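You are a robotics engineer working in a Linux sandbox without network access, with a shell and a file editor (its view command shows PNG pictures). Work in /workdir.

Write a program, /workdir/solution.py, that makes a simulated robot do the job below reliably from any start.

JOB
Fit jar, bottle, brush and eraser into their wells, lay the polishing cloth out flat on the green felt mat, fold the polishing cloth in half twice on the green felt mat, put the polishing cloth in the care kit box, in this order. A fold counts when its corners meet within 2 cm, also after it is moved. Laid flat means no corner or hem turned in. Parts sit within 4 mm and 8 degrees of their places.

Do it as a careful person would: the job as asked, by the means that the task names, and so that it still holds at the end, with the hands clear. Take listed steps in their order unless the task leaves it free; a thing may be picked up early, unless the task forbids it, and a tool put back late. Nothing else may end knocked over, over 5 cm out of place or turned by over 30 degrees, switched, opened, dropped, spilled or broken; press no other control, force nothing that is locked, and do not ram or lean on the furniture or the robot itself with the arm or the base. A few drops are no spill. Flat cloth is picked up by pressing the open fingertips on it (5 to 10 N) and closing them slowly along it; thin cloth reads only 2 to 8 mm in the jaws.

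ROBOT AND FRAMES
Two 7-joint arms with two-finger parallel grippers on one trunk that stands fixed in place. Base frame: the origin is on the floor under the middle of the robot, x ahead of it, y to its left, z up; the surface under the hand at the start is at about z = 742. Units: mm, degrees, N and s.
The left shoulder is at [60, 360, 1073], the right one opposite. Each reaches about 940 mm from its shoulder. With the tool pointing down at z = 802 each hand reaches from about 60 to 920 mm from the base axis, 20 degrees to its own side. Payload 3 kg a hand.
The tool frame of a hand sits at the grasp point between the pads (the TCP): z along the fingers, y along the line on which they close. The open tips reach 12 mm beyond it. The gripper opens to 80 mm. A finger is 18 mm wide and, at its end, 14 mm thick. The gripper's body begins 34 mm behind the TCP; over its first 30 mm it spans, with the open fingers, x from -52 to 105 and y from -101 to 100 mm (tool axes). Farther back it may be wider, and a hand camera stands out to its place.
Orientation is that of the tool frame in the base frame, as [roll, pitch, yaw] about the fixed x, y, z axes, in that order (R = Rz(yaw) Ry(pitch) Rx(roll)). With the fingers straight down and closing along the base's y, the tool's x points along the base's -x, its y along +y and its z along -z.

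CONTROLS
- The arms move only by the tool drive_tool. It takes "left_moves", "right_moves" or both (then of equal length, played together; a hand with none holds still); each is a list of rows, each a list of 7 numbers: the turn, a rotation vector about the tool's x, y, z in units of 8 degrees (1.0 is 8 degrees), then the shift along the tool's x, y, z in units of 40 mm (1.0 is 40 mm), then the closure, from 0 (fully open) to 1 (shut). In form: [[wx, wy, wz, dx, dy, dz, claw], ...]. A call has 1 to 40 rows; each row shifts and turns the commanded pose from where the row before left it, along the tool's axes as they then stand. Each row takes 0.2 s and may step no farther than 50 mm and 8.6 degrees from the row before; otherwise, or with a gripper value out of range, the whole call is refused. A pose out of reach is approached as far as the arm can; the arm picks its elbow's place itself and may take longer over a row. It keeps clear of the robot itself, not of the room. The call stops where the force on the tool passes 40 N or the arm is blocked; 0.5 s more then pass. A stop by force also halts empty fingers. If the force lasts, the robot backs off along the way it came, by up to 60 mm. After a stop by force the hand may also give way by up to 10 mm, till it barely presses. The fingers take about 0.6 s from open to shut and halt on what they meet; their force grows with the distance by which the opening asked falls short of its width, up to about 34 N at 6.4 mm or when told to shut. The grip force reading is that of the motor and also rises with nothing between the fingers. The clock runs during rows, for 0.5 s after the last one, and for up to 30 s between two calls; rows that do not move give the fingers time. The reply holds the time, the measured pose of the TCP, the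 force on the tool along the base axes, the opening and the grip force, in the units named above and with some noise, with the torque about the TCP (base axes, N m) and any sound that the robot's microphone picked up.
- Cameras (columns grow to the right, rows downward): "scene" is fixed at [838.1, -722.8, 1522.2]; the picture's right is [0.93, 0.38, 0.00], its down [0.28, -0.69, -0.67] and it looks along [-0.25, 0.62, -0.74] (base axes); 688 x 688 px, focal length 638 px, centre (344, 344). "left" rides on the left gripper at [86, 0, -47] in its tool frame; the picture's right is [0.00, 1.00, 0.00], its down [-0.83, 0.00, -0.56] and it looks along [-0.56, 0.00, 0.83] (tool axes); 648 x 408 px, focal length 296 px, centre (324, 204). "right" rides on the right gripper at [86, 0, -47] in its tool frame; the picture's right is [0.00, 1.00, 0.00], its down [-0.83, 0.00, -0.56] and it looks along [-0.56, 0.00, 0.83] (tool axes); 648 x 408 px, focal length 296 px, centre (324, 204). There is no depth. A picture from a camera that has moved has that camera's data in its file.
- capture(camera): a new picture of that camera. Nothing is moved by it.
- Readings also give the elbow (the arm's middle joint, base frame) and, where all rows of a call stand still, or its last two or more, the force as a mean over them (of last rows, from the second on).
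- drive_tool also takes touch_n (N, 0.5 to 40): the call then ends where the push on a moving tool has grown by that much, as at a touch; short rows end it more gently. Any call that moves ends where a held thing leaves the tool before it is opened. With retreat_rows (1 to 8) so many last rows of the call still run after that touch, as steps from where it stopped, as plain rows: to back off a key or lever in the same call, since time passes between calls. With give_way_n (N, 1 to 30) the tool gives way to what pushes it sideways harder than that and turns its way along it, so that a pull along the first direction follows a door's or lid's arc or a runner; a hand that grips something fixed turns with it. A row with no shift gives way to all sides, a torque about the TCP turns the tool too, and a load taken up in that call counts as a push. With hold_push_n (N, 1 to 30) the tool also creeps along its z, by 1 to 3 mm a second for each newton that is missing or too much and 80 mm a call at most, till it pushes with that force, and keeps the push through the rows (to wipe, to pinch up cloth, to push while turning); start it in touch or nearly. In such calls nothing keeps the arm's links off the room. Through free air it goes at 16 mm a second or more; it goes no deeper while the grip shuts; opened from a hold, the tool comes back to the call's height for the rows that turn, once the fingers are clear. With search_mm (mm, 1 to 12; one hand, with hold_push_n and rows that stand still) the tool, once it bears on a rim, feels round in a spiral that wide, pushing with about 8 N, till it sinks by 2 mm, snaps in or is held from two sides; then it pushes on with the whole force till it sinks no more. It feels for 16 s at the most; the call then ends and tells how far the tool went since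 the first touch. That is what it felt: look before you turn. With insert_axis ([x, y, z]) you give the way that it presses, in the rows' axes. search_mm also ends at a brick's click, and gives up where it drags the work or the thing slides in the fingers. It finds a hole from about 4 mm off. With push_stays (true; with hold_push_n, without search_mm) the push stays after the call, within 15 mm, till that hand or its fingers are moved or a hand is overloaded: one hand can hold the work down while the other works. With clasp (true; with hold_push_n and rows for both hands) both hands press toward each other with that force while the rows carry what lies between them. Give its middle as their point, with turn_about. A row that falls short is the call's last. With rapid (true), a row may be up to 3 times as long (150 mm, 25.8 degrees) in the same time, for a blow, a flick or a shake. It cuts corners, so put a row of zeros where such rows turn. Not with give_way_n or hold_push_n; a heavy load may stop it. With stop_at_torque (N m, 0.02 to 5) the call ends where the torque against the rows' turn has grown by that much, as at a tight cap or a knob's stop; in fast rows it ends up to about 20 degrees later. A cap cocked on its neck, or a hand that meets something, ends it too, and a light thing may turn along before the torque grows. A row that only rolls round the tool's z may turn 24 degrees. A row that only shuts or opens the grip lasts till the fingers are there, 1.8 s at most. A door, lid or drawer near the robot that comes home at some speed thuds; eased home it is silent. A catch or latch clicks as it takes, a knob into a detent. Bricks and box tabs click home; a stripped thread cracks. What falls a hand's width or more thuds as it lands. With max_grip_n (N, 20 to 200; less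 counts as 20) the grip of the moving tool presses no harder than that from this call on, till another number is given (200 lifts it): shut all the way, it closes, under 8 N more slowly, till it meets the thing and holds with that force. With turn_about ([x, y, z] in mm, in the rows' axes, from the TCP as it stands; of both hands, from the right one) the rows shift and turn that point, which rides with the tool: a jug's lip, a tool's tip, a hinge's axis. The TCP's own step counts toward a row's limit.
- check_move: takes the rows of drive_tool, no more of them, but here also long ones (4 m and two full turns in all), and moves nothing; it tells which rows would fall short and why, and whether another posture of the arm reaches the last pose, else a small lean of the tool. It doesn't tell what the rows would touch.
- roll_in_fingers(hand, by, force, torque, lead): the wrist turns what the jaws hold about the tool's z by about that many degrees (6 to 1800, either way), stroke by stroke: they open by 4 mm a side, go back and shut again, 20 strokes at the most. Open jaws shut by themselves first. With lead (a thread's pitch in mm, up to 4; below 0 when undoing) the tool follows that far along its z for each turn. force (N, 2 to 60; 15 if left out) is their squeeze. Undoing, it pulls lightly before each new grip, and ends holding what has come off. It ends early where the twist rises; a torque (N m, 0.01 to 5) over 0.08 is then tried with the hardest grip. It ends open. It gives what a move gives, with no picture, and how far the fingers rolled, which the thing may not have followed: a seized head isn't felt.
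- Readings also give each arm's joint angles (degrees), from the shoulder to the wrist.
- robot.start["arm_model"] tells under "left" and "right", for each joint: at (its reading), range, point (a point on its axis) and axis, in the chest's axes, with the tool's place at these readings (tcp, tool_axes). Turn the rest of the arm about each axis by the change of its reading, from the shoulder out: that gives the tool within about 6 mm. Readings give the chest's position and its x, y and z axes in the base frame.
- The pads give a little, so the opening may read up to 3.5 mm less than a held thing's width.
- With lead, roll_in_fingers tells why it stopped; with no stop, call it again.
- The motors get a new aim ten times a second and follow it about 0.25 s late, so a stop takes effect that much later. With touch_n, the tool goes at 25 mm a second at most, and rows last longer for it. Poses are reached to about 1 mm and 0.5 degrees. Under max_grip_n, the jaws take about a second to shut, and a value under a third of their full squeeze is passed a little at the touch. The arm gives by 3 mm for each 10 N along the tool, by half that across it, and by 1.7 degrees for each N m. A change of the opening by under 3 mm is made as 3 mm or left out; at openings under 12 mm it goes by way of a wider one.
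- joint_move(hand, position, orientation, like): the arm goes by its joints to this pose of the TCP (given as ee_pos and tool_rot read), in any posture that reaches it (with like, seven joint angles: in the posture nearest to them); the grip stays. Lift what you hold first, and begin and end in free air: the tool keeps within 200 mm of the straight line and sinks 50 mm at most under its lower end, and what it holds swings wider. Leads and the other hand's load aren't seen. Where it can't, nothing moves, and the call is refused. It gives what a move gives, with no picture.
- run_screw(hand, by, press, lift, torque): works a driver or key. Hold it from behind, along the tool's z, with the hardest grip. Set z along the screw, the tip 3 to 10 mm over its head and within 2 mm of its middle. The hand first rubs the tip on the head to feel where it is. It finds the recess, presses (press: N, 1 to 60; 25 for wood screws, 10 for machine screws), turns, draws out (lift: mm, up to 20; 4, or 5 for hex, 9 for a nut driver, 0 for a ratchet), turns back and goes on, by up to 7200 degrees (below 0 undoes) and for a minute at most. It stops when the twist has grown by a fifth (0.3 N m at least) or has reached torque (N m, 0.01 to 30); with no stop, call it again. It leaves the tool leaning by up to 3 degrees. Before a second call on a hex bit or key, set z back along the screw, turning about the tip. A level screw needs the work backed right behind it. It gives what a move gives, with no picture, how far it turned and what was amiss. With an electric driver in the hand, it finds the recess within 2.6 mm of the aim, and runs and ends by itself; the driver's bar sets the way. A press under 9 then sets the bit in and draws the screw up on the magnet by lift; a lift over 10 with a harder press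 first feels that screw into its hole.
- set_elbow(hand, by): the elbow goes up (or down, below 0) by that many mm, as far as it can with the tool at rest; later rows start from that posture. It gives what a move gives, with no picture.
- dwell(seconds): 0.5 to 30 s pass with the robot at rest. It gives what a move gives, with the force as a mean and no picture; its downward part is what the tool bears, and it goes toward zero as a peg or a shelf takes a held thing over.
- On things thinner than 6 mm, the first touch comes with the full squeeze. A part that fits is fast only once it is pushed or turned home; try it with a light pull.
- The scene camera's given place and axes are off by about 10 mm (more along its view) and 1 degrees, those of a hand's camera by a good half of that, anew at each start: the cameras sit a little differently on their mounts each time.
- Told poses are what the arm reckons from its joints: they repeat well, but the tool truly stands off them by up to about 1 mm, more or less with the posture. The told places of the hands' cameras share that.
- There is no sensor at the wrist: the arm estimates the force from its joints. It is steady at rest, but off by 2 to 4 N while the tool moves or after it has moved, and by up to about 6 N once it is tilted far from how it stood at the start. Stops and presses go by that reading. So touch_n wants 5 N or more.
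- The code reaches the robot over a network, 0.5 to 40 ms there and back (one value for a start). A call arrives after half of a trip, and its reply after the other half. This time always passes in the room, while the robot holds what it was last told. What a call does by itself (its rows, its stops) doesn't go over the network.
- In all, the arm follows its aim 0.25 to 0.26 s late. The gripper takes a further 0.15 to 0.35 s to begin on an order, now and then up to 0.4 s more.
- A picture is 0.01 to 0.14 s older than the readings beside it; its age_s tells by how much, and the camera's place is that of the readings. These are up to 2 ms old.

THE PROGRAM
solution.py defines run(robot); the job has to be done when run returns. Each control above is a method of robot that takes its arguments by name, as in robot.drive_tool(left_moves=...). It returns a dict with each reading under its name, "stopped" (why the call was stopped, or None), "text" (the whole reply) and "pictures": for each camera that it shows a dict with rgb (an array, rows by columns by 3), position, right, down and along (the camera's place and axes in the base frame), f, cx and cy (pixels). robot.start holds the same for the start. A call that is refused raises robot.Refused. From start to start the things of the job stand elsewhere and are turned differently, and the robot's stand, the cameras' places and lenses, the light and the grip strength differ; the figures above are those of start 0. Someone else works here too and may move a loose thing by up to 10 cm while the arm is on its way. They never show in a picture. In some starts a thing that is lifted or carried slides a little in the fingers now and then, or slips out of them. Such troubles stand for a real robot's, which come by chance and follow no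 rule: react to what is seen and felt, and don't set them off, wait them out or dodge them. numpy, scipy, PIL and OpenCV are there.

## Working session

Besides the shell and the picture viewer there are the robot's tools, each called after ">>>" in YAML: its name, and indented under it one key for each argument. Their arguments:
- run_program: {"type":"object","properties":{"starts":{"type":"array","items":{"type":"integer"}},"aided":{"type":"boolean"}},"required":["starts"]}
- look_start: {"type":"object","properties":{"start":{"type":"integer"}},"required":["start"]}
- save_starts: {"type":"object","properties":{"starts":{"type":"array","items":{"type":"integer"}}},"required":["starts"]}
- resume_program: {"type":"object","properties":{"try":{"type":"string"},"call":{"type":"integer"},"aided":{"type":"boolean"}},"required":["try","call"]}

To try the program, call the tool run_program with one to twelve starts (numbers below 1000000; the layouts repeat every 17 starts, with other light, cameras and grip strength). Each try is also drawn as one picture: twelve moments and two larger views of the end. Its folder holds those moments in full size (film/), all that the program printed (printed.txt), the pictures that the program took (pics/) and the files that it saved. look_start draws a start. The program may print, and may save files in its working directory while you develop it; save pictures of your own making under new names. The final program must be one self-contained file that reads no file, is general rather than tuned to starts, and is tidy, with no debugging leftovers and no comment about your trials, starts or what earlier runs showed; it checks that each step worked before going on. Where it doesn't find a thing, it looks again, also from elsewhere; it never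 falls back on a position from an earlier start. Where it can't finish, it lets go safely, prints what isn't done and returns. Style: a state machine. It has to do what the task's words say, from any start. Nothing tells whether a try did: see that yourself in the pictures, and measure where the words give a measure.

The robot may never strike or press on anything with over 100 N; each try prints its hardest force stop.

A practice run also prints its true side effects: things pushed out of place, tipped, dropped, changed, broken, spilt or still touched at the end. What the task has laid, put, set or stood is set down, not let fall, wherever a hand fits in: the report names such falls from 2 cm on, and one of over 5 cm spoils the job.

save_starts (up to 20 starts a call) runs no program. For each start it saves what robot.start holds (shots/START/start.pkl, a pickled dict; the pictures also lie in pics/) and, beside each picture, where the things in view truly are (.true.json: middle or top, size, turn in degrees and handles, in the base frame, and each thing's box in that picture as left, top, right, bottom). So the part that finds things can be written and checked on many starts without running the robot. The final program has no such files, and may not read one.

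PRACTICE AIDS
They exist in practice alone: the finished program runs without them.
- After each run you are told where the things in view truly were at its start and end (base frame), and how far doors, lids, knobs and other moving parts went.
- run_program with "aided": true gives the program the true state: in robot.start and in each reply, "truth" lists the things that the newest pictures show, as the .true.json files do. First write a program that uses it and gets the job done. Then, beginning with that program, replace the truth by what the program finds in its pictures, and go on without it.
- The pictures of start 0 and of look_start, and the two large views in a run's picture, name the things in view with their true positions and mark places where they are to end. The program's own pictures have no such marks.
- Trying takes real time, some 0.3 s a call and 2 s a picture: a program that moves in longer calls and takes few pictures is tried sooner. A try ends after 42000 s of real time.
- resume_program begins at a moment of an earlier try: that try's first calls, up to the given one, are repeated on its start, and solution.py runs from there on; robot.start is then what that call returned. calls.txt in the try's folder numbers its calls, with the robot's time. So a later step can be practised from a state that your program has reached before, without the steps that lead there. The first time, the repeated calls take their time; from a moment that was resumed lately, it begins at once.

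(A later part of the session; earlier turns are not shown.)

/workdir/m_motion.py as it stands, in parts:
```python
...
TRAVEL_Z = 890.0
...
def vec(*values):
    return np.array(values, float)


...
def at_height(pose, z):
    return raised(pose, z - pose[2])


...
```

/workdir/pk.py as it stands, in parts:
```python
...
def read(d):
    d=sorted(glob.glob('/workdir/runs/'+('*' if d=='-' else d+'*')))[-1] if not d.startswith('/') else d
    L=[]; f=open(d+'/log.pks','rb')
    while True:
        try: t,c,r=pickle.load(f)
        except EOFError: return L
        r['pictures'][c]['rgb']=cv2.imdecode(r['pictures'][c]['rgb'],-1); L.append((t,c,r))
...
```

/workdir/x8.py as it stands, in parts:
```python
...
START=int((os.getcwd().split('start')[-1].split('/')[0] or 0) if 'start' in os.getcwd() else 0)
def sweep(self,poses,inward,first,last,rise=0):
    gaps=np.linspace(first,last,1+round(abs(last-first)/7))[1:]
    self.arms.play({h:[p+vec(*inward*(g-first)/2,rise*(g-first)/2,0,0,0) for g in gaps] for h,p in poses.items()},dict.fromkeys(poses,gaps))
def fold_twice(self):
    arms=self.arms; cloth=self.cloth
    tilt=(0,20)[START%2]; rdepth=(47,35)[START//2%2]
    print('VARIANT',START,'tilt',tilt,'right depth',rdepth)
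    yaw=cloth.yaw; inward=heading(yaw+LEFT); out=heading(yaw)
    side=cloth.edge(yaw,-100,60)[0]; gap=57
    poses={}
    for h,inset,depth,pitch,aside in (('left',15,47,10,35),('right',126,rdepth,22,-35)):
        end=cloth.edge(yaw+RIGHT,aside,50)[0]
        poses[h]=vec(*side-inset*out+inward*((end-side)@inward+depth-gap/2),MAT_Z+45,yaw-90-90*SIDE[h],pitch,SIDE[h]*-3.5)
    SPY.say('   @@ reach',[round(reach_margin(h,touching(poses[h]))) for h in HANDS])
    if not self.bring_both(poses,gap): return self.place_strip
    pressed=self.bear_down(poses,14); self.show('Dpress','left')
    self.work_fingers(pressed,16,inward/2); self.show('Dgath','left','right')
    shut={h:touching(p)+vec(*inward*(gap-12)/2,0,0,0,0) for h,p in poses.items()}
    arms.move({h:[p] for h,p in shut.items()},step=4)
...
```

```bash
cd /workdir && cat m_head.py m_motion.py m_fabric.py m_main.py devjob.py x4.py build.py dry.py
```

```text
import math
from collections import Counter
from contextlib import suppress
from copy import copy
from dataclasses import dataclass
from functools import cache, cached_property
from itertools import product

import cv2
import numpy as np
from scipy import ndimage
from scipy.optimize import least_squares
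from scipy.spatial.transform import Rotation

# ---------------------------------------------------------------------------
# Poses and motion
#
# A pose is [x, y, z, yaw, pitch, roll]. All zero angles: fingers down, closing
# along the base's y, camera on the robot's side. Pitch swings the fingertips
# away from the camera, roll swings them to the left.
# ---------------------------------------------------------------------------

HANDS = ("left", "right")
FINGERS_DOWN = np.diag([-1.0, 1.0, -1.0])
FULL_OPENING = 80.0
TIP_LENGTH = 12.0
TRAVEL_Z = 890.0
UP = np.array([0.0, 0.0, 1.0])


def vec(*values):
    return np.array(values, float)


PARK = {"left": vec(430, 420, 1000, 0, 0, 0), "right": vec(430, -440, 1000, 0, 0, 0)}


def unit(v):
    return v / (np.linalg.norm(v, axis=-1, keepdims=True) + 1e-9)


def heading(degrees):
    return vec(math.cos(math.radians(degrees)), math.sin(math.radians(degrees)))


def bearing(v):
    return math.degrees(math.atan2(v[1], v[0]))


def wrap(degrees, period=360.0):
    return (degrees + period / 2) % period - period / 2


def turned(yaw, pitch=0.0, roll=0.0):
    return Rotation.from_euler("ZYX", [yaw, -pitch, roll], degrees=True).as_matrix()


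def tool_axes(pose):
    return turned(*pose[3:]) @ FINGERS_DOWN


def pose_from(position, axes, near_yaw):
    yaw, pitch, roll = Rotation.from_matrix(axes @ FINGERS_DOWN).as_euler("ZYX", degrees=True)
    return vec(*position, near_yaw + wrap(yaw - near_yaw), -pitch, roll)


def raised(pose, by):
    return pose + vec(0, 0, by, 0, 0, 0)


def at_height(pose, z):
    return raised(pose, z - pose[2])


class Arms:
    """Drives both arms through base-frame poses and keeps their last readings."""

    def __init__(self, robot):
        self.robot = robot
        self.reading = robot.start
        self.aim = {hand: np.zeros(6) for hand in HANDS}
        self.aim = {hand: self.pose(hand) for hand in HANDS}
        self.gap = {hand: self.opening(hand) for hand in HANDS}

    def pose(self, hand):
        axes = Rotation.from_euler("xyz", self.reading[hand + "_tool_rot"], degrees=True).as_matrix()
        return pose_from(self.reading[hand + "_ee_pos"], axes, self.aim[hand][3])

    def opening(self, hand):
        return self.reading[hand + "_opening"]

    def force(self, hand):
        return np.array(self.reading[hand + "_force"], float)

    def rows(self, start, poses, gaps):
        rows = []
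        for pose, gap in zip(poses, gaps):
            axes = tool_axes(start)
            turn = Rotation.from_matrix(axes.T @ tool_axes(pose)).as_rotvec(degrees=True) / 8
            shift = axes.T @ (pose[:3] - start[:3]) / 40
            rows.append([*turn.tolist(), *shift.tolist(), float(np.clip(1 - gap / FULL_OPENING, 0, 1))])
            start = pose
        return rows

    def play(self, paths, gaps=None, **options):
        """Runs one pose a row for each hand in paths. Returns why it stopped, or None."""
        count = len(next(iter(paths.values())))
        gaps = {hand: np.broadcast_to((gaps or {}).get(hand, self.gap[hand]), count) for hand in paths}
        for first in range(0, count, 40):
            part = slice(first, first + 40)
            moves = {hand + "_moves": self.rows(self.aim[hand], paths[hand][part], gaps[hand][part])
                     for hand in paths}
            self.reading = self.robot.drive_tool(**moves, **options)
            stopped = self.reading["stopped"] or ("out of reach" in self.reading["text"] and "out of reach")
            for hand in paths:
                self.aim[hand] = np.array(paths[hand][part][-1], float)
                self.gap[hand] = float(gaps[hand][part][-1])
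                if stopped or "hold_push_n" in options:
                    self.aim[hand] = self.pose(hand)
                    self.aim[hand][2] -= 0.3 * max(0.0, self.force(hand)[2])
            if stopped:
                return stopped
        return None

    def move(self, routes, step=45.0, turn=8.0, rest=1, gaps=None, **options):
        """Moves hands along straight legs, in step with each other; routes holds each hand's waypoints."""
        routes = {hand: np.vstack([self.aim[hand], route]) for hand, route in routes.items()}
        paths = {hand: [] for hand in routes}
        for leg in range(len(next(iter(routes.values()))) - 1):
            changes = [route[leg + 1] - route[leg] for route in routes.values()]
            count = max(max(np.linalg.norm(c[:3]) / step, np.linalg.norm(c[3:]) / turn) for c in changes)
            count = math.ceil(count - 1e-6)
            for hand, route in routes.items():
                paths[hand] += list(np.linspace(route[leg], route[leg + 1], count + 1)[1:])
        for hand, path in paths.items():
            path += [routes[hand][-1]] * (rest if path else max(rest, 1))
        return self.play(paths, gaps, **options)

    def go(self, hand, *waypoints, gap=None, **options):
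        return self.move({hand: waypoints}, gaps=None if gap is None else {hand: gap}, **options)

    def travel(self, targets, gaps=None, height=TRAVEL_Z):
        """Brings empty hands to their targets: up, across and down."""
        self.move({hand: [at_height(self.aim[hand], max(self.aim[hand][2], height))] for hand in targets}, step=35)
        for hand in targets:
            self.aim[hand] = self.pose(hand)
        above = {hand: [at_height(pose, max(pose[2], height))] for hand, pose in targets.items()}
        if self.move(above, gaps=gaps) and self.move(above, gaps=gaps):
            for hand, (pose,) in above.items():
                if np.linalg.norm(self.pose(hand) - pose) > 25:
                    self.unwind(hand)
            self.move(above, gaps=gaps)
        if any(pose[2] < height for pose in targets.values()):
            self.move({hand: [pose] for hand, pose in targets.items()}, step=35)

    def unwind(self, hand):
        """Takes an arm that has run into its joints' ends back to the posture it began in."""
        self.go(hand, at_height(self.aim[hand], PARK[hand][2]))
        self.reading = self.robot.joint_move(hand=hand, position=PARK[hand][:3].tolist(), orientation=[180, 0, 180],
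                                             like=self.robot.start[hand + "_joint angles"])
        self.aim[hand] = PARK[hand].copy()

    def set_gap(self, gaps, rows=1, **options):
        """Opens or shuts fingers evenly over so many rows, with the tools at rest."""
        ramps = {hand: np.linspace(min(self.opening(hand), FULL_OPENING), gap, rows + 1)[1:]
                 for hand, gap in gaps.items()}
        return self.play({hand: [self.aim[hand]] * rows for hand in gaps}, ramps, **options)

    def home_in(self, hand, pose, point=(0, 0, 0), tolerance=0.4, tries=5):
        """Corrects the aim until a point (tool frame) of the measured pose is over its place at pose."""
        wanted = pose[:3] + tool_axes(pose) @ point
        for _ in range(tries):
            now = self.pose(hand)
            miss = vec(*(wanted - now[:3] - tool_axes(now) @ point), *(pose[3:] - now[3:]))
            if np.linalg.norm(miss[:2]) < tolerance and abs(miss[3]) < 0.4:
                break
            self.go(hand, self.aim[hand] + miss * vec(0.8, 0.8, 0.5, 0.8, 0.3, 0.3), rest=1)
        return np.linalg.norm(miss[:2])


SHOULDERS = {"left": vec(60, 360, 1073), "right": vec(60, -360, 1073)}
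WRIST_REACH = 706.0
YAW_RANGE = {"left": (-195.0, 105.0), "right": (-105.0, 195.0)}


def reach_margin(hand, pose):
    """How far (mm) the wrist is from full stretch; negative too where the last joint runs out."""
    along = tool_axes(pose)[:, 2]
    outward = pose[:3] - 207 * along - SHOULDERS[hand]
    wrist = outward - 88 * unit(outward - along * (outward @ along))
    low, high = YAW_RANGE[hand]
    twist = pose[3] - bearing(outward)
    return min(WRIST_REACH - np.linalg.norm(wrist), 2 * (twist - low), 2 * (high - twist))


# ---------------------------------------------------------------------------
# The looks of the cloth
# ---------------------------------------------------------------------------

CLOTH_SIDE = 302.0


def redness(view):
    red, green, blue = cv2.split(view.colours)
    return np.minimum(red - green, 3 * (green - blue)) / (red + green + 0.05)


class Silhouette:
    """The cloth from above: the largest patch of ground that is orange in every view that shows it."""

    def __init__(self, views, centre, level=MAT_Z + 2):
        origin = np.round(centre[:2]) - (400, 560)
        ground = lattice(origin[0] + np.arange(800), origin[1] + np.arange(1120), (level,)).reshape(1120, 800, 3)
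        seen, bare = np.zeros((2, *ground.shape[:2]), bool)
        for view in views:
            pixels = view.project(ground).astype(np.float32)
            shown = view.lookup(view.clear, pixels)
            seen |= shown
            bare |= shown & (cv2.remap(redness(view), pixels, None, cv2.INTER_LINEAR) < 0.07)
        mask = cv2.morphologyEx((seen & ~bare).astype(np.uint8), cv2.MORPH_OPEN, np.ones((3, 3)))
        contours = cv2.findContours(mask, cv2.RETR_EXTERNAL, cv2.CHAIN_APPROX_NONE)[0]
        contour = max(contours, key=cv2.contourArea, default=np.zeros((1, 1, 2), np.int32))
        inside = cv2.fillPoly(np.zeros_like(mask), [contour], 1)
        self.rim = contour[:, 0] + origin
        self.points = ground[inside > 0][:, :2]
        self.centre = self.points.mean(axis=0)
        self.share = len(self.points) / CLOTH_SIDE ** 2
        hidden = ndimage.binary_dilation(~seen, iterations=3)[contour[:, 0, 1], contour[:, 0, 0]]
        self.cut = self.rim[hidden]

    @property
    def found(self):
        return self.share > 0.08

    @property
    def whole(self):
        return self.found and len(self.cut) < 15

    @property
    def yaw(self):
        """The turn of the smallest rectangle round it, between -45 and 45 degrees."""
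        return wrap(cv2.minAreaRect(self.rim.astype(np.float32))[2], 90)

    def extent(self, direction):
        return np.ptp(self.rim @ heading(direction))

    def edge(self, direction, aside=0.0, length=110.0):
        """The middle and the outward bearing of a stretch of the rim that faces in direction."""
        out, left = heading(direction), heading(direction + 90)
        local = (self.rim - self.centre) @ np.c_[left, out] - (aside, 0)
        stations = np.arange(-length / 2, length / 2 + 1, 5)
        depths = [local[np.abs(local[:, 0] - station) < 2, 1].max(initial=-np.inf) for station in stations]
        met = np.isfinite(depths)
        slope, depth = np.polyfit(stations[met], np.array(depths)[met], 1)
        return self.centre + left * aside + out * depth, direction - math.degrees(math.atan(slope))

    def corners(self, yaw):
        """Its outermost points: near left, near right, far right and far left."""
        return np.array([self.rim[np.argmax(self.rim @ heading(yaw + turn))] for turn in (135, 225, 315, 45)])

    def worst_corner(self):
        """Of the points where its edges would meet, the one farthest off the rim: how far, the point, its bearing."""
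        found = []
        for direction in self.yaw + np.arange(0, 360, 90):
            (first, facing), (second, turned_facing) = self.edge(direction, 80, 60), self.edge(direction + 90, -80, 60)
            normals = np.array([heading(facing), heading(turned_facing)])
            point = np.linalg.lstsq(normals, np.sum(normals * (first, second), axis=1), rcond=None)[0]
            found.append((np.linalg.norm(self.rim - point, axis=1).min(), point, direction + 45))
        return max(found, key=lambda corner: corner[0])

    @property
    def spread(self):
        return self.share > 0.985

    @property
    def flat(self):
        return self.spread and self.worst_corner()[0] < 7

    def folded(self, times):
        """Whether it has the outline of a cloth folded in half so many times."""
        short, long = sorted(self.extent(self.yaw + turn) for turn in (0, 90))
        if times == 1:
            return 0.47 < self.share < 0.59 and short < 172 and 285 < long < 328
        return 0.22 < self.share < 0.34 and long < 190

    def stayed(self, view, slack):
        """Whether a later picture still shows cloth all over it, but for slack along the rim."""
        points = self.points[::23]
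        points = points[[cv2.pointPolygonTest(self.rim.astype(np.float32), point.tolist(), True) > slack for point in points]]
        pixels = view.project(np.insert(points, 2, MAT_Z + 2, axis=1))
        shown = view.lookup(view.clear, pixels)
        return np.sum(view.lookup(redness(view), pixels)[shown] < 0.07) < 8 + 0.01 * shown.sum()
class Job(ClothStates):
    """Runs the states one after another, each a limited number of times."""

    VISITS = 14

    def run(self, state):
        visits = Counter()
        try:
            while state:
                visits[state.__name__, self.part] += 1
                if visits[state.__name__, self.part] > self.VISITS and state != self.choose_part:
                    raise GiveUp(f"{state.__name__} does not succeed")
                state = state()
        except Exception as reason:
            print(f"Stopped: {reason}.")
        undone = [f"fit the {part.name}" for part in PARTS if part not in self.seated] + [*CLOTH_STEPS[self.steps_done:]]
        print("Not done: " + ", ".join(undone) + "." if undone else "Done.")
        with suppress(self.robot.Refused):
            self.withdraw()

    def withdraw(self):
        """Sets down whatever a hand still holds, and takes both hands clear."""
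        arms = self.arms
        for hand in HANDS:
            if arms.gap[hand] == 0 and arms.opening(hand) > 1:
                arms.go(hand, at_height(arms.aim[hand], MAT_Z + 20), step=5, touch_n=6)
                arms.set_gap({hand: min(FULL_OPENING, arms.opening(hand) + 20)})
        arms.travel(PARK, dict.fromkeys(HANDS, FULL_OPENING))


def run(robot):
    job = Job(robot)
    job.run(job.survey)
import pickle,time,glob,os,traceback,io
np.set_printoptions(precision=1,suppress=True,linewidth=200)
class Spy:
    def __init__(s,robot):
        s.r=robot; s.start=robot.start; s.Refused=robot.Refused; s.log=[]; s.n=0; s.truth=robot.start.get('truth'); s.last=robot.start; s.tag=''
        s.f=open('trace.txt','w'); s.pic=open('log.pks','wb'); s.k=0; s.known={}
    def say(s,*a): print(*a,file=s.f,flush=True)
    def __getattr__(s,name):
        def f(**k):
            t=time.time(); r=getattr(s.r,name)(**k); s.n+=1
            if 'clock' in r:
                s.last=r
                hs=[h for h in HANDS if h+'_moves' in k or k.get('hand')==h]
                line='#%d t=%.1f real %.0f n=%d %s %s'%(s.n,r['clock'],time.time()-t,len(k.get('left_moves') or k.get('right_moves') or []),{a:b for a,b in k.items() if 'moves' not in a} or '',r['stopped'] or '')
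                for h in hs: line+=' | %s %s %s F%s o%.1f g%.0f'%(h[0],r[h+'_ee_pos'],r[h+'_tool_rot'],r[h+'_force'],r[h+'_opening'],r[h+'_grip_force'])
                extra=[l for l in r['text'].split('\n') if not l.startswith(('left','right','clock','chest','stopped')) or ' hand' in l[:12]]
                s.say(line,*extra)
            if name=='capture':
                d={**s.last,**r}; c=k['camera']; p=dict(d['pictures'][c]); p['rgb']=cv2.imencode('.png',p['rgb'],[cv2.IMWRITE_PNG_COMPRESSION,1])[1]; d['pictures']={c:p}
                pickle.dump((s.tag,c,d),s.pic); s.pic.flush(); s.say('#%d pic %d %s %s'%(s.n,s.k,c,s.tag)); s.k+=1
                for t in r.get('truth',[]):
                    n=t['name']; v=np.array(t.get('own_corners') or t.get('centre') or t.get('top')).round().astype(int).tolist()
                    v=(v,t.get('turn'),t.get('lies_open'),t.get('top_z'))
                    if s.known.get(n)!=v:
                        s.known[n]=v; s.say('     truth',n,*[x for x in v if x is not None])
            return r
        return f
class Pick(pickle.Pickler):
    def persistent_id(s,o):
        if isinstance(o,Spy): return 'spy'
        if isinstance(o,Part): return 'part:'+o.name
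        if isinstance(o,type) and o.__name__ in globals() and globals()[o.__name__] is o: return 'class:'+o.__name__
def unpick(f,spy):
    u=pickle.Unpickler(f)
    u.persistent_load=lambda i: spy if i=='spy' else next(p for p in PARTS if p.name==i[5:]) if i[:5]=='part:' else globals()[i[6:]]
    return u.load()
QUIET=('choose_part','let_go','carry_part','study_cloth','take_part','survey','insert_part','place_strip','place_packet')
def note(*a): SPY.say('   >',*a)
def spread(C): return [round(float(np.linalg.norm(np.subtract(C[i],C[j])))) for i,j in((0,1),(1,2),(2,3),(3,0),(0,2),(1,3))]
_see=ClothStates.see_cloth
def see_noted(self,*a,**k):
    c=_see(self,*a,**k); K=c.corners(c.yaw); t=SPY.known.get('polishing cloth')
    note('cloth share %.3f yaw %.1f'%(c.share,c.yaw),c.centre.round(),K.astype(int).tolist(),spread(K),'TRUE',t and (spread(t[0]),t[2:]))
    return c
ClothStates.see_cloth=see_noted
def run(robot):
    global SPY
    SPY=spy=Spy(robot); job=Job(spy); name='survey'
    if RESUME:
        best=None
        for f in glob.glob('/workdir/runs/%s*/snap_*.pkl'%RESUME[0]):
            if abs(float(f.split('snap_')[1].split('_')[0])-robot.start['clock'])<0.6 and (best is None or f>best): 
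                d=unpick(open(f,'rb'),spy)
                if np.allclose(d[1]['arms'].reading['right_ee_pos']+d[1]['arms'].reading['left_ee_pos'],robot.start['right_ee_pos']+robot.start['left_ee_pos'],atol=1): best=f; name,state=d
        job.__dict__.update(state); name=RESUME[1] if len(RESUME)>1 else name
    k=[0]
    def wrapped(n,fn):
        def w():
            spy.tag=n; k[0]+=1
            with open('snap_%.1f_%03d_%s.pkl'%(job.arms.reading['clock'],k[0],n),'wb') as f: Pick(f).dump((n,{a:b for a,b in job.__dict__.items() if type(b).__name__!="function"}))
            spy.say('== %s %s (after call %d)'%(n,job.part.name if job.part else '',spy.n)); n in QUIET or print(n,end=' ')
            if n in STOP.split(','): return None
            t=time.process_time(); nxt=fn(); spy.say('   cpu %.1f'%(time.process_time()-t)); return nxt
        w.__name__=n; return w
    import inspect,re
    src=open('/workdir/solution.py').read()
    for n in set(re.findall(r'self\.(\w+)(?= if | else |$|,|\))',src,re.M))|{name}:
        fn=getattr(type(job),n,None)
        if inspect.isfunction(fn) and len(inspect.signature(fn).parameters)==1 and 'def %s(self)'%n in src: setattr(job,n,wrapped(n,getattr(job,n)))
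    job.survey_=getattr(job,name)
    try: job.run(job.survey_)
    except Exception: traceback.print_exc(); spy.say(traceback.format_exc())

def show(self,tag,*hands):
    old=SPY.tag; SPY.tag=tag; SPY.known.pop('polishing cloth',None)
    for h in hands: self.look(h) if h in HANDS else self.robot.capture(camera=h)
    t=SPY.known.get('polishing cloth'); SPY.tag=old; hs=[h for h in hands if h in HANDS] or ['right']
    SPY.say('   @',tag,t and t[0],t and t[-1],'o',[self.arms.opening(h) for h in hs],self.arms.pose(hs[0])[:3].round().astype(int).tolist())
Job.show=show
"""python3 build.py [dev [resume_run_dir [state]]]"""
import sys,os
names=[n for n in('head','motion','things','plan','vision','fabric','job','cloth','main') if os.path.exists(f'/workdir/m_{n}.py')]
parts=[open(f'/workdir/m_{n}.py').read().strip('\n') for n in names]
src='\n\n\n'.join(parts)+'\n'
if len(sys.argv)>1:
    src+='\n\nRESUME=%r\nSTOP=%r\n'%(sys.argv[2:],os.environ.get('STOP',''))+open('/workdir/devjob.py').read()+''.join(open(f).read() for f in os.environ.get('EXTRA','').split())
open('/workdir/solution.py','w').write(src)
compile(src,'solution.py','exec'); print(len(src.split('\n')),'lines')
"""python3 dry.py RUN state [state...]: runs states of solution.py on a kinematic stand-in, with the cloth as the snapshot had it"""
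import sys,glob,os,numpy as np,types
from scipy.spatial.transform import Rotation as R
os.makedirs('/tmp/dry_start9',exist_ok=True); os.chdir('/tmp/dry_start9')
G={'__name__':'solution'}; m=types.ModuleType('solution'); sys.modules['solution']=m; G=m.__dict__
exec(compile(open('/workdir/solution.py').read(),'solution.py','exec'),G)
class Fake:
    class Refused(Exception): pass
    def __init__(s): s.n=0
    def drive_tool(s,**k):
        r=dict(s.start); s.n+=1; out=[]
        for h in('left','right'):
            rows=k.get(h+'_moves')
            if not rows: continue
            p=np.array(r[h+'_ee_pos']); A=R.from_euler('xyz',r[h+'_tool_rot'],degrees=True).as_matrix(); worst=999; low=999
            for row in rows:
                assert np.linalg.norm(row[:3])*8<=8.6 and np.linalg.norm(row[3:6])*40<=50,row
                p=p+A@row[3:6]*40; A=A@R.from_rotvec(np.array(row[:3])*8,degrees=True).as_matrix()
                pose=G['pose_from'](p,A,s.job.arms.aim[h][3]); worst=min(worst,G['reach_margin'](h,pose))
                low=min(low,G['clearance'](G['Frame'].of_tool(pose)(G['HAND_BODY']),s.job.obstacles()),G['Frame'].of_tool(pose)(G['HAND_BODY'])[:,2].min()-742)
            r[h+'_ee_pos']=p.tolist(); r[h+'_tool_rot']=R.from_matrix(A).as_euler('xyz',degrees=True).tolist(); r[h+'_opening']=max(4.4,80*(1-rows[-1][6]))
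            out.append('%s %s o%.0f reach %.0f body %.0f'%(h[0],pose.round().astype(int).tolist(),r[h+'_opening'],worst,low))
        r['stopped']=None; r['text']=''; s.start=r; print(s.n,len(rows or k['left_moves']),*out); return r
f=Fake(); G['SPY']=types.SimpleNamespace(tag='',say=print)
def snap(name): return G['unpick'](open(sorted(glob.glob('/workdir/runs/%s*/snap_*_%s.pkl'%(sys.argv[1],name)))[-1],'rb'),f)[1]
for a in sys.argv[2:]:
    state,src,mv=(a+'::').split(':')[:3]; d=snap(src or state); f.start=d['arms'].reading; P=f.start.setdefault('pictures',{}); P.setdefault('scene',{'f':638.3})
    if mv:
        t,x,y=map(float,mv.split(',')); c=d['cloth']; M=G['turned'](t)[:2,:2]
        c.rim=(c.rim-c.centre)@M.T+(x,y); c.points=(c.points-c.centre)@M.T+(x,y); c.centre=np.array([x,y])
    job=G['Job'].__new__(G['Job']); job.__dict__.update(d); f.job=job
    job.see_cloth=lambda *a: job.cloth; job.cloth_stayed=lambda *a: True; job.show=lambda *a: print('   ',a); job.look=lambda h: None
    print('==',state,job.cloth.centre,job.cloth.yaw)
    try: print('->',getattr(job,state)())
    except G['GiveUp'] as e: print('GiveUp',e)
```

```bash
cd /workdir && cat m_job.py m_plan.py
```

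```text
# ---------------------------------------------------------------------------
# The job
# ---------------------------------------------------------------------------

OTHER = {"left": "right", "right": "left"}
SURE = 0.55
PART_GRIP_N = 30


class GiveUp(Exception):
    """The job can't go on."""


@dataclass
class Hold:
    """A part in a hand: grip is the tool's frame in the part's, goal is where the part is going."""
    hand: str
    part: Part
    grip: Frame
    goal: Frame
    into_well: bool
    may_lean: bool = False
    release: np.ndarray = None
    first_look: Frame = None
    misses: int = 0


class Workplace:
    """The robot with what it knows about the table."""

    def __init__(self, robot):
        self.robot = robot
        self.arms = Arms(robot)
        self.cameras = {hand: Camera() for hand in HANDS}
        self.mat = self.box = None
        self.places = {}
        self.hints = {}
        self.seated = []

    def view(self, hand, picture):
        return View(self.cameras[hand], picture, Frame.of_tool(self.arms.pose(hand)), self.arms.opening(hand))

    def look(self, hand):
        return self.view(hand, self.robot.capture(camera=hand)["pictures"][hand])

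    def bring(self, hand, pose, gap=FULL_OPENING, height=TRAVEL_Z):
        """Moves one empty hand to pose, with the other one out of its way."""
        other = OTHER[hand]
        if np.linalg.norm(self.arms.aim[other][:3] - PARK[other][:3]) > 10:
            self.arms.travel({other: PARK[other]}, {other: FULL_OPENING})
        self.arms.travel({hand: pose}, {hand: gap}, height)

    def look_at(self, target, height=1000, turn=0, pitches=STEEP):
        """A picture of target by the hand nearer to it, turned so far from pointing straight at it."""
        hand = "right" if target[1] < 40 else "left"
        yaw = bearing(target[:2] - SHOULDERS[hand][:2]) / 2 + (turn if hand == "right" else -turn)
        self.bring(hand, look_pose(hand, target[:2], height, yaw, pitches))
        return self.look(hand)

    def obstacles(self, but=None):
        return box_obstacles(self.box) + [Obstacle.of_part(part, place) for part, place in self.places.items()
                                          if part != but]

    def floor(self, points):
        """The points moved down or up onto whatever level lies under them."""
        local = self.box.inverse()(points)
        inside = np.all(np.abs(local[:, :2]) < np.array(BOX_SIZE) / 2, axis=1)
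        level = np.where(local[:, 0] > TRAY_CENTRE[0] + TRAY_SIZE[0] / 2, INSERT_TOP, TRAY_FLOOR)
        return np.c_[points[:, :2], np.where(inside, level, MAT_Z)]

    def spots(self, part, points):
        """Those of the points, brought onto the floor, where no other part stands."""
        spots = self.floor(points)
        for other, place in self.places.items():
            if other != part:
                spots = spots[Obstacle.of_part(other, place).beside(spots) > 4]
        return spots

    def spot_part(self, part, views, points):
        """Looks for a part standing over one of the points and notes its place. Returns whether it was found."""
        score, place = find_part(part, views, self.spots(part, points))
        if score < 0.35:
            return False
        model = fit_part(part, views, place, (5, 5, 0), 8 * UP)
        if score > SURE or model.support > 0.7:
            self.places[part] = model.place
        return part in self.places

    def doubt(self, part):
        """Forgets a part's place, but for where to look first."""
        self.hints[part] = self.places.pop(part)(part.middle)

    def unscreened(self, view):
        return view.behind(*[place(corners(part)) for part, place in self.places.items()])

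    def check_box(self, view):
        """Fits the box anew, after a search if it is not where it was."""
        view = self.unscreened(view)
        for start in (lambda: self.box, lambda: find_box([view], self.mat)[1]):
            model = Model(start() or self.box, box_outline(self.seated), (5, 5, 0, 0, 0, 1), darker_inside=True)
            fit([model], [view], (5, 2, 1))
            if model.support > 0.8:
                self.box = model.place
                self.places.update({part: part.seat(self.box) for part in self.seated})
                return

    def sits_in_well(self, part, views):
        seat = part.seat(self.box)
        model = Model(seat, part_outline(part, INSERT_TOP - WELL_FLOOR), (1, 1, 6, 0, 0, 0))
        views = [view.behind(*[place(corners(other)) for other, place in self.places.items() if other != part])
                 for view in views]
        fit([model], views, (5, 2, 1))
        coloured = part_probes(part).agreement(views, seat.origin[None], seat.axes)[0] > 0.1
        return coloured and model.support > 0.65 and np.abs(model.place.origin - seat.origin).max() < 3

    def check_seat(self, part, views):
        """Notes the part as seated if the pictures show it down in its well. Returns whether they do."""
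        if self.sits_in_well(part, views):
            self.hints.pop(part, None)
            self.places[part] = part.seat(self.box)
            self.seated.append(part)
        return part in self.seated


class PartStates(Workplace):
    """The states that bring the parts into their wells. Each returns the next state."""

    hold = None

    @property
    def part(self):
        return next((part for part in PARTS if part not in self.seated), None)

    def survey(self):
        """Finds mat, box and parts, and learns from them how the hand cameras sit."""
        views = {hand: [] for hand in HANDS}

        def look_from(**targets):
            self.arms.travel({hand: look_pose(hand, *target) for hand, target in targets.items()},
                             dict.fromkeys(HANDS, FULL_OPENING))
            for hand in HANDS:
                views[hand].append(self.look(hand))

        look_from(left=((590, 200), 1030, 0), right=((590, -220), 1030, 0))
        look_from(left=((760, 200), 1030, 0), right=((760, -220), 1030, 0))
        for hand in HANDS:
            self.cameras[hand].balance(views[hand])
        score, self.mat = find_mat(views["left"] + views["right"])
        if score < SURE:
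            return self.survey
        mat = Model(self.mat, mat_outline, (60, 60, 0, 0, 0, 5), darker_inside=True)
        fit([mat], views["left"] + views["right"], (30, 15, 8))
        score, self.box = find_box(views["right"], mat.place)
        if score < SURE:
            return self.survey
        wells, far_end = self.box((90, 0, 0))[:2], mat.place((-40, 290, 0))[:2]
        look_from(left=(far_end, 960, -90), right=(wells, 900, 0))
        look_from(left=(far_end, 930, -20), right=(wells, 890, 80))
        look_from(left=(far_end, 960, 50), right=(wells, 900, 155))
        everything = views["left"] + views["right"]
        fit([mat], everything, (30, 20, 12, 6), self.cameras.values())
        box = Model(find_box(views["right"], mat.place)[1], box_outline(()), (15, 15, 0, 0, 0, 5), darker_inside=True)
        fit([mat, box], everything, (6, 4, 2, 1, 1), self.cameras.values())
        if min(mat.support, box.support) < 0.75:
            return self.survey
        self.mat, self.box = mat.place, box.place
        for part in PARTS:
            self.spot_part(part, views["left"][:3] + views["right"][:2], self.mat(part_area()))
        return self.choose_part

    def choose_part(self):
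        if self.part is None:
            return self.study_cloth
        if self.hints:
            return self.inspect_part
        return self.take_part if len(self.places) == len(PARTS) else self.search_part

    def search_part(self):
        """Looks from one place after another for a part whose place is not known."""
        part = next(part for part in PARTS if part not in self.places)
        area, best = self.mat(part_area()), (0.4, None)
        for offset, turn in (((-60, -80), 0), ((-60, 160), 0), ((-40, -300), 0), ((80, -80), 70), ((80, 160), 70),
                             ((-200, 0), 0), ((40, -300), 90), ((-60, 330), 0)):
            view = self.look_at(self.mat((*offset, 0)), 1020, turn)
            if self.spot_part(part, [view], area):
                return self.choose_part
            best = max(best, find_any_way(part, [view], self.spots(part, area[::3])), key=lambda found: found[0])
            if best[0] > 0.8:
                break
        if best[1] is None:
            raise GiveUp(f"the {part.name} was not found")
        self.hints[part] = best[1](part.middle)
        return self.inspect_part

    def inspect_part(self):
        """Looks from three sides at the place where a part should be, and finds how it stands or lies."""
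        part, hint = self.hints.popitem()
        views = [self.look_at(hint, 910, turn, SLANTING) for turn in (-50, 20, 100)]
        if np.linalg.norm(hint - self.box.origin) < 220:
            self.check_box(views[1].behind(hint + lattice(*[(-30, 30)] * 3)))
        if part is not self.part or not self.check_seat(part, views):
            merit, place = find_any_way(part, [self.unscreened(view) for view in views], self.spots(part, around(hint, 130, 6)))
            if merit > SURE:
                self.places[part] = place
        return self.choose_part

    def free_places(self, part, near):
        """Places on the mat or in the tray where a part can be stood, the roomiest and nearest first."""
        spots = self.mat(lattice(np.arange(-130, 0, 25), np.arange(-130, 150, 25), (0,)))
        spots = spots[spots[:, 1] < 40]
        room = np.min([obstacle.beside(spots) for obstacle in self.obstacles(but=part)], axis=0)
        spots = np.vstack([spots, self.box((*TRAY_CENTRE, TRAY_FLOOR - MAT_Z))])
        order = np.argsort(-np.minimum([*room, 95], 110) + np.linalg.norm(spots - near, axis=1) / 20)
        return [Frame.upright(*spots[k], self.mat.yaw + yaw) for k in order[:3] for yaw in (90 * (part is ERASER), 45, 135)]

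    def plan_transfer(self, part):
        """The hand, grasp and goal for a part: its well if the right hand can do that, else a free place."""
        place, obstacles, seat = self.places[part], self.obstacles(but=part), part.seat(self.box)
        fallen = place.tilt > UPRIGHT
        options = [("right", seat)] * (not fallen) + list(product(HANDS[::-1], self.free_places(part, place.origin)))
        for hand, goal in options:
            transfer = best_transfer(hand, part, place, goal, obstacles)
            if transfer:
                grasp, side, grip = transfer
                return Hold(hand, part, grip, goal, goal is seat, fallen), grasp, side
        raise GiveUp(f"no hand can take the {part.name}")

    def take_part(self):
        part, arms = self.part, self.arms
        hold, grasp, side = self.plan_transfer(part)
        hand = hold.hand
        self.bring(hand, at_height(grasp, TRAVEL_Z), open_gap(part, hold.grip))
        views = [self.look(hand)]
        if not self.still_there(part, views[0]):
            return self.choose_part
        arms.go(hand, at_height(grasp, max(grasp[2] + 35, Obstacle.of_part(part, side).top + 20)), step=30)
        views.append(self.look(hand))
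        model = fit_part(part, views, side, *((vec(2, 2, 2), 1) if hold.may_lean else ((5, 5, 0), 5 * UP)))
        self.doubt(part)
        if model.support < 0.55:
            return self.choose_part
        grasp = (model.place @ hold.grip).as_pose(grasp[3])
        arms.go(hand, raised(grasp, 25), step=25, rest=0)
        if arms.go(hand, grasp, step=5, touch_n=10):
            return self.choose_part
        arms.home_in(hand, grasp, tolerance=0.8, tries=3)
        arms.set_gap({hand: 0}, max_grip_n=PART_GRIP_N)
        miss = model.place.inverse()(arms.pose(hand)[:3]) - hold.grip.origin
        closing = hold.grip.axes[:, 1]
        hold.grip = Frame(hold.grip.origin + miss - closing * (miss @ closing), hold.grip.axes)
        self.hold = hold
        if not self.holding():
            return self.let_go
        if part.round:
            hold.first_look = self.in_hand(self.look(hand), hold.grip.inverse(), [(0, 0)], 2)
        return self.carry_part

    def still_there(self, part, view):
        """Checks the loose parts in a close picture; False if the part to take or a neighbour has been moved."""
        for other, place in list(self.places.items()):
            if other in self.seated or (other != part and not view.lookup(view.clear, view.project(place(corners(other)))).all()):
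                continue
            model = Model(place, part_outline(other), (3, 3, 0, 0, 0, 0))
            fit([model], [view], (4, 2))
            if model.support < 0.6 and part_probes(other).agreement([view], place.origin[None], place.axes)[0] < 0.3:
                self.doubt(other)
        return not self.hints

    def holding(self):
        return -6 < self.arms.opening(self.hold.hand) - self.hold.part.span(self.hold.grip) < 4

    def in_hand(self, view, start, slides, slack):
        """The held part's frame in the tool's: the best fit from start on, with each of some slides (ahead, up)."""
        closing = self.hold.grip.axes[:, 1]
        freedom = (*(0.4 + slack * (1 - np.abs(closing))), *(slack * np.abs(closing)))
        models = [Model(view.tool @ start.nudged(vec(*(ahead * np.cross(closing, UP) + up * UP), 0, 0, 0)),
                        part_outline(self.hold.part), freedom) for ahead, up in slides]
        for model in models:
            fit([model], [view], (4, 2, 1))
        best = max(enumerate(models), key=lambda pair: pair[1].support - 0.01 * pair[0])[1]
        return view.tool.inverse() @ best.place

    def slid_grip(self, view):
        """The grip as it is now, judged by how the part has shifted in the picture since it was taken."""
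        hold = self.hold
        now = self.in_hand(view, hold.first_look, [(0, 0), (0, -6), (7, -4), (-7, -4), (0, -12)], 5)
        return hold.grip @ hold.first_look @ now.inverse()

    def carry_part(self):
        hold, arms = self.hold, self.arms
        start, obstacles = arms.aim[hold.hand], self.obstacles()
        _, hold.release = best_release(hold.hand, hold.part, hold.grip, hold.goal, obstacles, start[3], hold.may_lean)
        hover = raised(hold.release, 15 + (INSERT_TOP - WELL_FLOOR) * hold.into_well)
        cargo = hold.grip.inverse()(np.vstack([band.vertices[::5] for band in LOOKS[hold.part]]))
        arms.go(hold.hand, *low_route(hold.hand, start, hover, cargo, obstacles), hover, step=35)
        if not self.holding():
            return self.let_go
        return self.insert_part if hold.into_well else self.stand_part

    def insert_part(self):
        """Lowers the part into its well; where it meets the rim, it comes again a little to one side."""
        hold, arms = self.hold, self.arms
        hand, view = hold.hand, self.look(hold.hand)
        self.check_box(view.behind((view.tool @ hold.grip.inverse())(corners(hold.part))))
        seat = hold.part.seat(self.box)
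        if np.linalg.norm(seat.origin - hold.goal.origin) > 5:
            hold.goal = seat
            return self.carry_part
        seat = seat @ hold.goal.inverse() @ Frame.of_tool(hold.release) @ hold.grip.inverse()
        grip = self.slid_grip(view) if hold.part.round else hold.grip
        slide = (hold.grip @ grip.inverse())(hold.part.middle) - hold.part.middle
        sunk_grip = Frame(hold.grip.origin - slide[2] * UP, hold.grip.axes)
        if hold.misses >= 6 or np.linalg.norm(slide) > 11:
            hold.grip, hold.goal, hold.into_well = sunk_grip, self.free_places(hold.part, seat.origin)[0], False
            return self.carry_part
        if (np.linalg.norm(slide[:2]) < 2) != (hold.misses == 1):
            grip = sunk_grip
        offset = heading(135 * hold.misses) * min(0.4 * hold.misses + 0.5, 2.2) * (hold.misses > hold.part.round)
        release = (seat @ grip).as_pose(hold.release[3]) + vec(*offset, 0, 0, 0, 0)
        depth = INSERT_TOP - WELL_FLOOR
        arms.go(hand, raised(release, depth + 5), step=8)
        arms.home_in(hand, raised(release, depth + 5), grip.inverse().origin)
        entry = arms.aim[hand]
        if not arms.go(hand, raised(entry, -10), step=2.5, rest=0, touch_n=6):
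            arms.go(hand, raised(entry, -depth - 9), step=3, rest=0, touch_n=7)
        if not self.holding() or arms.pose(hand)[2] < release[2] + depth / 2:
            return self.let_go
        hold.misses += 1
        arms.go(hand, raised(release, depth + 8), step=8)
        return self.insert_part if self.holding() else self.let_go

    def stand_part(self):
        hold = self.hold
        self.arms.go(hold.hand, raised(hold.release, -6), step=3, rest=0, touch_n=6)
        return self.let_go

    def let_go(self):
        """Opens the fingers, lifts them clear, and sees whether the part sits in its well."""
        hold, arms, self.hold = self.hold, self.arms, None
        hand, part = hold.hand, hold.part
        pose = arms.aim[hand]
        self.hints[part] = (Frame.of_tool(pose) @ hold.grip.inverse())(part.middle)
        if arms.opening(hand) > 15:
            arms.set_gap({hand: min(FULL_OPENING, arms.opening(hand) + (8 if hold.into_well else 20))})
        arms.go(hand, at_height(pose, max(pose[2], TRAVEL_Z)), step=25)
        if hold.into_well:
            view = self.look(hand)
            self.check_box(view.behind(part.seat(self.box)(corners(part))))
            self.check_seat(part, [view])
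        return self.choose_part


def part_area():
    return lattice(np.arange(-300, 240, 5), np.arange(-450, 450, 5), (0,))
# ---------------------------------------------------------------------------
# Room for the hand
# ---------------------------------------------------------------------------


def lattice(xs, ys, zs):
    return np.stack(np.meshgrid(xs, ys, zs), -1).reshape(-1, 3).astype(float)


HAND_BODY = np.vstack([lattice((-22, 0, 22), np.linspace(-101, 101, 17), (-34, -55, -80)),
                       lattice((-52, -37), np.linspace(-20, 20, 4), (-34, -70)),
                       lattice(np.linspace(40, 105, 6), np.linspace(-22, 22, 5), (-34,)),
                       lattice((-50, 0, 50), (-50, 0, 50), (-110, -160, -210))])


def finger_points(gap):
    half = np.vstack([lattice((-9, 0, 9), (gap / 2, gap / 2 + 14), (TIP_LENGTH, 0)),
                      lattice((-11, 11), (gap / 2 + 20,), (-14,)), lattice((-13, 13), (gap / 2 + 32,), (-30,))])
    return np.vstack([half, half * (1, -1, 1)])


@dataclass
class Obstacle:
    """An upright prism with a rounded rectangle for its footprint."""
    place: Frame
    half: tuple
    radius: float
    top: float

    @staticmethod
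    def of_part(part, place):
        if part.round and place.tilt < UPRIGHT:
            return Obstacle(place, (0, 0), part.size[0] / 2, place.origin[2] + part.size[2])
        halves = place.axes * part.size / 2
        longest = halves[:, np.argmax(np.linalg.norm(halves[:2], axis=0))]
        middle = Frame.upright(*place(part.middle), bearing(longest))
        extent = np.abs(middle.axes.T @ halves).sum(axis=1)
        return Obstacle(middle, extent[:2], 0, middle.origin[2] + extent[2])

    def beside(self, points):
        local = np.abs(self.place.inverse()(points)[..., :2]) - self.half
        return np.linalg.norm(np.maximum(local, 0), axis=-1) - self.radius

    def distance(self, points):
        return np.maximum(self.beside(points), points[..., 2] - self.top)


def box_obstacles(box):
    length, width = BOX_SIZE
    walls = [((side * length / 2, 0), (0, width / 2)) for side in (-1, 1)]
    walls += [((0, side * width / 2), (length / 2, 0)) for side in (-1, 1)]
    return [Obstacle(box @ Frame.upright(*middle, 0, 0), half, 3, BOX_TOP) for middle, half in walls] + [
        Obstacle(box @ Frame.upright(101, 0, 0, 0), (40, width / 2), 0, INSERT_TOP),
        Obstacle(box, (length / 2, width / 2), 0, TRAY_FLOOR)]


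def clearance(points, obstacles):
    return min(obstacle.distance(points).min() for obstacle in obstacles)


def hand_clearance(pose, gap, obstacles):
    points = Frame.of_tool(pose)(np.vstack([HAND_BODY, finger_points(gap)]))
    return min(clearance(points, obstacles), points[:, 2].min() - MAT_Z)


def open_gap(part, grip):
    return min(FULL_OPENING, part.span(grip) + 22)


def corners(part):
    length, width, height = part.size
    return lattice((-length / 2, length / 2), (-width / 2, width / 2), (0, height))


def standing_grips(part, place):
    """Ways to hold a standing part: each the part's place and the tool's frame on it."""
    for turn, shift, pitch in product(range(0, 360, 15 if part.round else 180), part.grip_shifts, part.pitches):
        grip = Frame.of_tool(vec(shift, 0, part.grip_height, part.grip_turn, pitch, 0))
        yield place @ Frame.upright(0, 0, 0, turn), grip


def fallen_grips(part, place):
    """Slanting holds across a level width of a fallen part, from which the wrist can stand it up."""
    for spin, turn in product((0, 180), (0,) if part.round else (0, 90)):
        side = place @ Frame.upright(0, 0, 0, spin)
        if abs((side.axes @ turned(turn))[2, 1]) > 0.5:
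            continue
        for shift, drop, pitch in product((-8, 0, 8), (2, 10, 22), range(-65, 66, 10)):
            grip = Frame.of_tool(vec(*heading(turn) * shift, part.size[2] - drop, turn, pitch, 0))
            if (side @ grip).axes[2, 2] < -0.6 and grip.inverse()(corners(part))[:, 2].min() > -31:
                yield side, grip


def reachable_pose(hand, tool):
    """The tool frame as a pose whose yaw lies in the middle of the hand's range."""
    return tool.as_pose(bearing(tool.origin - SHOULDERS[hand]) + sum(YAW_RANGE[hand]) / 2)


def ease(hand, pose, gap, obstacles, room):
    """How comfortable a pose is; below zero where it can't be taken."""
    return min(reach_margin(hand, pose) / 30, (hand_clearance(pose, gap, obstacles) - room) / (2 * room), 1.0)


def best_release(hand, part, grip, goal, obstacles, from_yaw, may_lean=False):
    """The easiest pose that stands a part, held by grip, on goal; it may lean where it rights itself."""
    lean = 0.5 * math.degrees(math.atan2(min(part.size[:2]), part.size[2]))
    choices = []
    for turn, tilt in product(range(0, 360, 15 if part.round else 180), (0, lean, -lean) if may_lean else (0,)):
        place = (goal @ Frame.upright(0, 0, 0, turn)).nudged(vec(0, 0, 0, *tilt * grip.axes[:, 1]))
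        place.origin[2] += goal.origin[2] - place(corners(part))[:, 2].min()
        pose = reachable_pose(hand, place @ grip)
        comfort = ease(hand, pose, part.span(grip) + 6, obstacles, 1.5)
        choices.append((comfort - abs(pose[3] - from_yaw) / 2000 - abs(tilt) / 100, pose))
    return max(choices, key=lambda choice: choice[0])


def best_transfer(hand, part, place, goal, obstacles):
    """The grasp pose and the grip that make both taking and setting down easiest, or None."""
    fallen = place.tilt > UPRIGHT
    choices = []
    for side, grip in (fallen_grips if fallen else standing_grips)(part, place):
        grasp = reachable_pose(hand, side @ grip)
        taking = ease(hand, grasp, open_gap(part, grip), obstacles, 1.5 if fallen else 4.0)
        if taking > 0:
            outward = bearing(grasp[:2] - SHOULDERS[hand][:2])
            shallow = np.linalg.norm(grip.origin - part.middle) / 40 * fallen
            awkward = abs(grasp[4]) / 200 + max(0.0, -grasp[4]) / 60 + abs(grasp[3] - outward) / 2000
            choices.append((taking - shallow - awkward, grasp, side, grip))
    best = None
    for taking, grasp, side, grip in sorted(choices, key=lambda choice: -choice[0])[:40]:
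        setting, _ = best_release(hand, part, grip, goal, obstacles, grasp[3], fallen)
        if setting > -0.1 and (best is None or taking + setting > best[0]):
            best = (taking + setting, grasp, side, grip)
    return best and best[1:]


STEEP = (-20, -10, 0, 10, 20)
SLANTING = (15, 5, -5, -20)


def look_pose(hand, target, height, yaw, pitches=STEEP):
    """A pose at that height from which the hand's camera sees target above the fingers."""
    for pitch in pitches:
        axes = tool_axes(vec(0, 0, 0, yaw, pitch, 0))
        lens, ray = axes @ (86, 0, -47), axes @ (-0.44, 0, 0.9)
        position = vec(*target, MAT_Z) - ray * (MAT_Z - height - lens[2]) / ray[2] - lens
        pose = vec(*position, yaw, pitch, 0)
        if reach_margin(hand, pose) > 8:
            break
    return pose


def low_route(hand, start, end, cargo, obstacles, headroom=15.0):
    """Poses from over start to over end that keep a load (points in the tool frame) as low as things allow."""
    body = np.vstack([HAND_BODY, finger_points(50), cargo])
    middle = (start + end) / 2
    best = None
    for detour in [(0, 0), *product((-180, -120, -60), (-120, 0, 120))]:
        via = middle + vec(*detour, 0, 0, 0, 0)
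        legs = [np.linspace(a, b, 2 + int(np.linalg.norm((b - a) * (1, 1, 0, 4, 4, 4)) / 22))[:-1]
                for a, b in ((start, via), (via, end))]
        poses = np.vstack([*legs, end])
        margins = [reach_margin(hand, pose) for pose in poses]
        if best and min(margins) < min(0, margins[0], margins[-1]) - 3:
            continue
        points = np.array([Frame.of_tool(pose)(body) for pose in poses])
        lifts = MAT_Z - points[..., 2].min(axis=1)
        for obstacle in obstacles:
            lifts = np.maximum(lifts, np.where(obstacle.beside(points) < 20, obstacle.top - points[..., 2], -np.inf).max(axis=1))
        apart = np.abs(np.subtract.outer(*[np.arange(len(poses))] * 2))
        poses[:, 2] = (poses[:, 2] + lifts + headroom - 22 * np.maximum(apart - 1, 0)).max(axis=1)
        cost = np.sum(poses[:, 2] - start[2] + 10)
        if best is None or cost < best[0]:
            best = cost, poses
    return best[1]
```

```bash
cd /workdir && python3 - <<'E'
s=open('x8.py').read()
s=s.replace("tilt=(0,20)[START%2]; rdepth","tilt=(0,20 if self.mat.origin[0]<735 else 0)[START%2]; rdepth")
s=s.replace("('right',126,rdepth,22,-35)","('right',126,rdepth,21,-35)")
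s=s.replace("def sweep(self","""_apart=drawn_apart
def drawn_apart(poses):
    if poses['left'][3]>-135: return _apart(poses)
    return {'left':at_height(poses['left'],TRAVEL_Z)+vec(0,0,0,0,0,0),'right':at_height(poses['right'],TRAVEL_Z)+vec(-80,0,0,0,0,0)}
def sweep(self""")
open('x8.py','w').write(s)
E
EXTRA="x4.py x8.py" python3 build.py dev && python3 dry.py 088_start144 fold_twice::-90,640,116
```

```text
1880 lines
== fold_twice [640. 116.] -2.3293991088867188
VARIANT 9 tilt 0 right depth 47
   @@ reach [9, 133]
1 1 l [431, 420, 1000, 0, 0, 0] o80 reach 228 body 292 r [585, 23, 1029, 18, -10, 0] o80 reach 82 body 239
2 24 l [696, -18, 890, 178, 10, -3] o57 reach -206 body 121 r [505, -20, 890, -2, 21, 4] o57 reach 93 body 140
3 6 l [696, -18, 787, -182, 10, -3] o57 reach 12 body 43 r [585, -20, 787, -2, 21, 3] o57 reach 124 body 38
4 2 l [696, -18, 760, -182, 10, -3] o57 reach 9 body 32 r [585, -20, 762, -2, 21, 3] o57 reach 133 body 12
5 5 l [696, -18, 750, -182, 10, -3] o57 reach 8 body 22 r [585, -20, 751, -2, 21, 3] o57 reach 133 body 2
    ('Dpress', 'left')
6 8 l [697, 3, 750, -182, 10, -3] o16 reach 9 body 22 r [586, 1, 751, -2, 21, 3] o16 reach 130 body 2
    ('Dgath', 'left', 'right')
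7 3 l [697, 5, 758, -182, 10, -3] o16 reach 18 body 26 r [586, 3, 759, -2, 21, 3] o16 reach 129 body 6
8 1 l [697, 5, 758, -182, 10, -3] o4 reach 19 body 29 r [586, 3, 759, -2, 21, 3] o4 reach 129 body 9
9 3 l [697, 15, 792, -182, 10, 0] o4 reach 26 body 47 r [586, 13, 792, -2, 21, 0] o4 reach 126 body 27
    ('Dlift', 'left', 'right')
10 16 l [706, 224, 766, -182, 10, 0] o4 reach 38 body 39 r [595, 229, 766, -2, 21, 0] o4 reach 29 body 18
    ('over', 'left', 'right')
11 6 l [707, 245, 766, -182, 10, 0] o50 reach 45 body 39 r [596, 250, 766, -2, 21, 0] o50 reach 12 body 18
    ('open', 'left')
12 3 l [707, 245, 806, -182, 10, 0] o50 reach 45 body 53 r [596, 250, 806, -2, 21, 0] o50 reach 15 body 31
    ('risen', 'left', 'right')
13 3 l [705, 199, 802, -182, 10, 0] o6 reach 48 body 75 r [594, 204, 802, -2, 21, 0] o6 reach 37 body 54
14 3 l [705, 199, 769, -182, 10, 0] o6 reach 52 body 42 r [594, 204, 770, -2, 21, 0] o6 reach 50 body 22
15 4 l [705, 199, 759, -182, 10, 0] o6 reach 52 body 32 r [594, 204, 760, -2, 21, 0] o6 reach 48 body 12
    ('pat', 'left')
16 9 l [706, 231, 759, -182, 10, 0] o70 reach 47 body 32 r [595, 236, 760, -2, 21, 0] o70 reach 22 body 12
    ('spread', 'left')
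17 3 l [706, 231, 804, -182, 10, 0] o70 reach 47 body 47 r [595, 236, 805, -2, 21, 0] o70 reach 25 body 27
    ('after', 'left', 'right')
18 3 l [706, 231, 890, -182, 10, 0] o70 reach 47 body 106 r [515, 236, 890, -2, 21, 0] o70 reach 49 body 85
-> None
```

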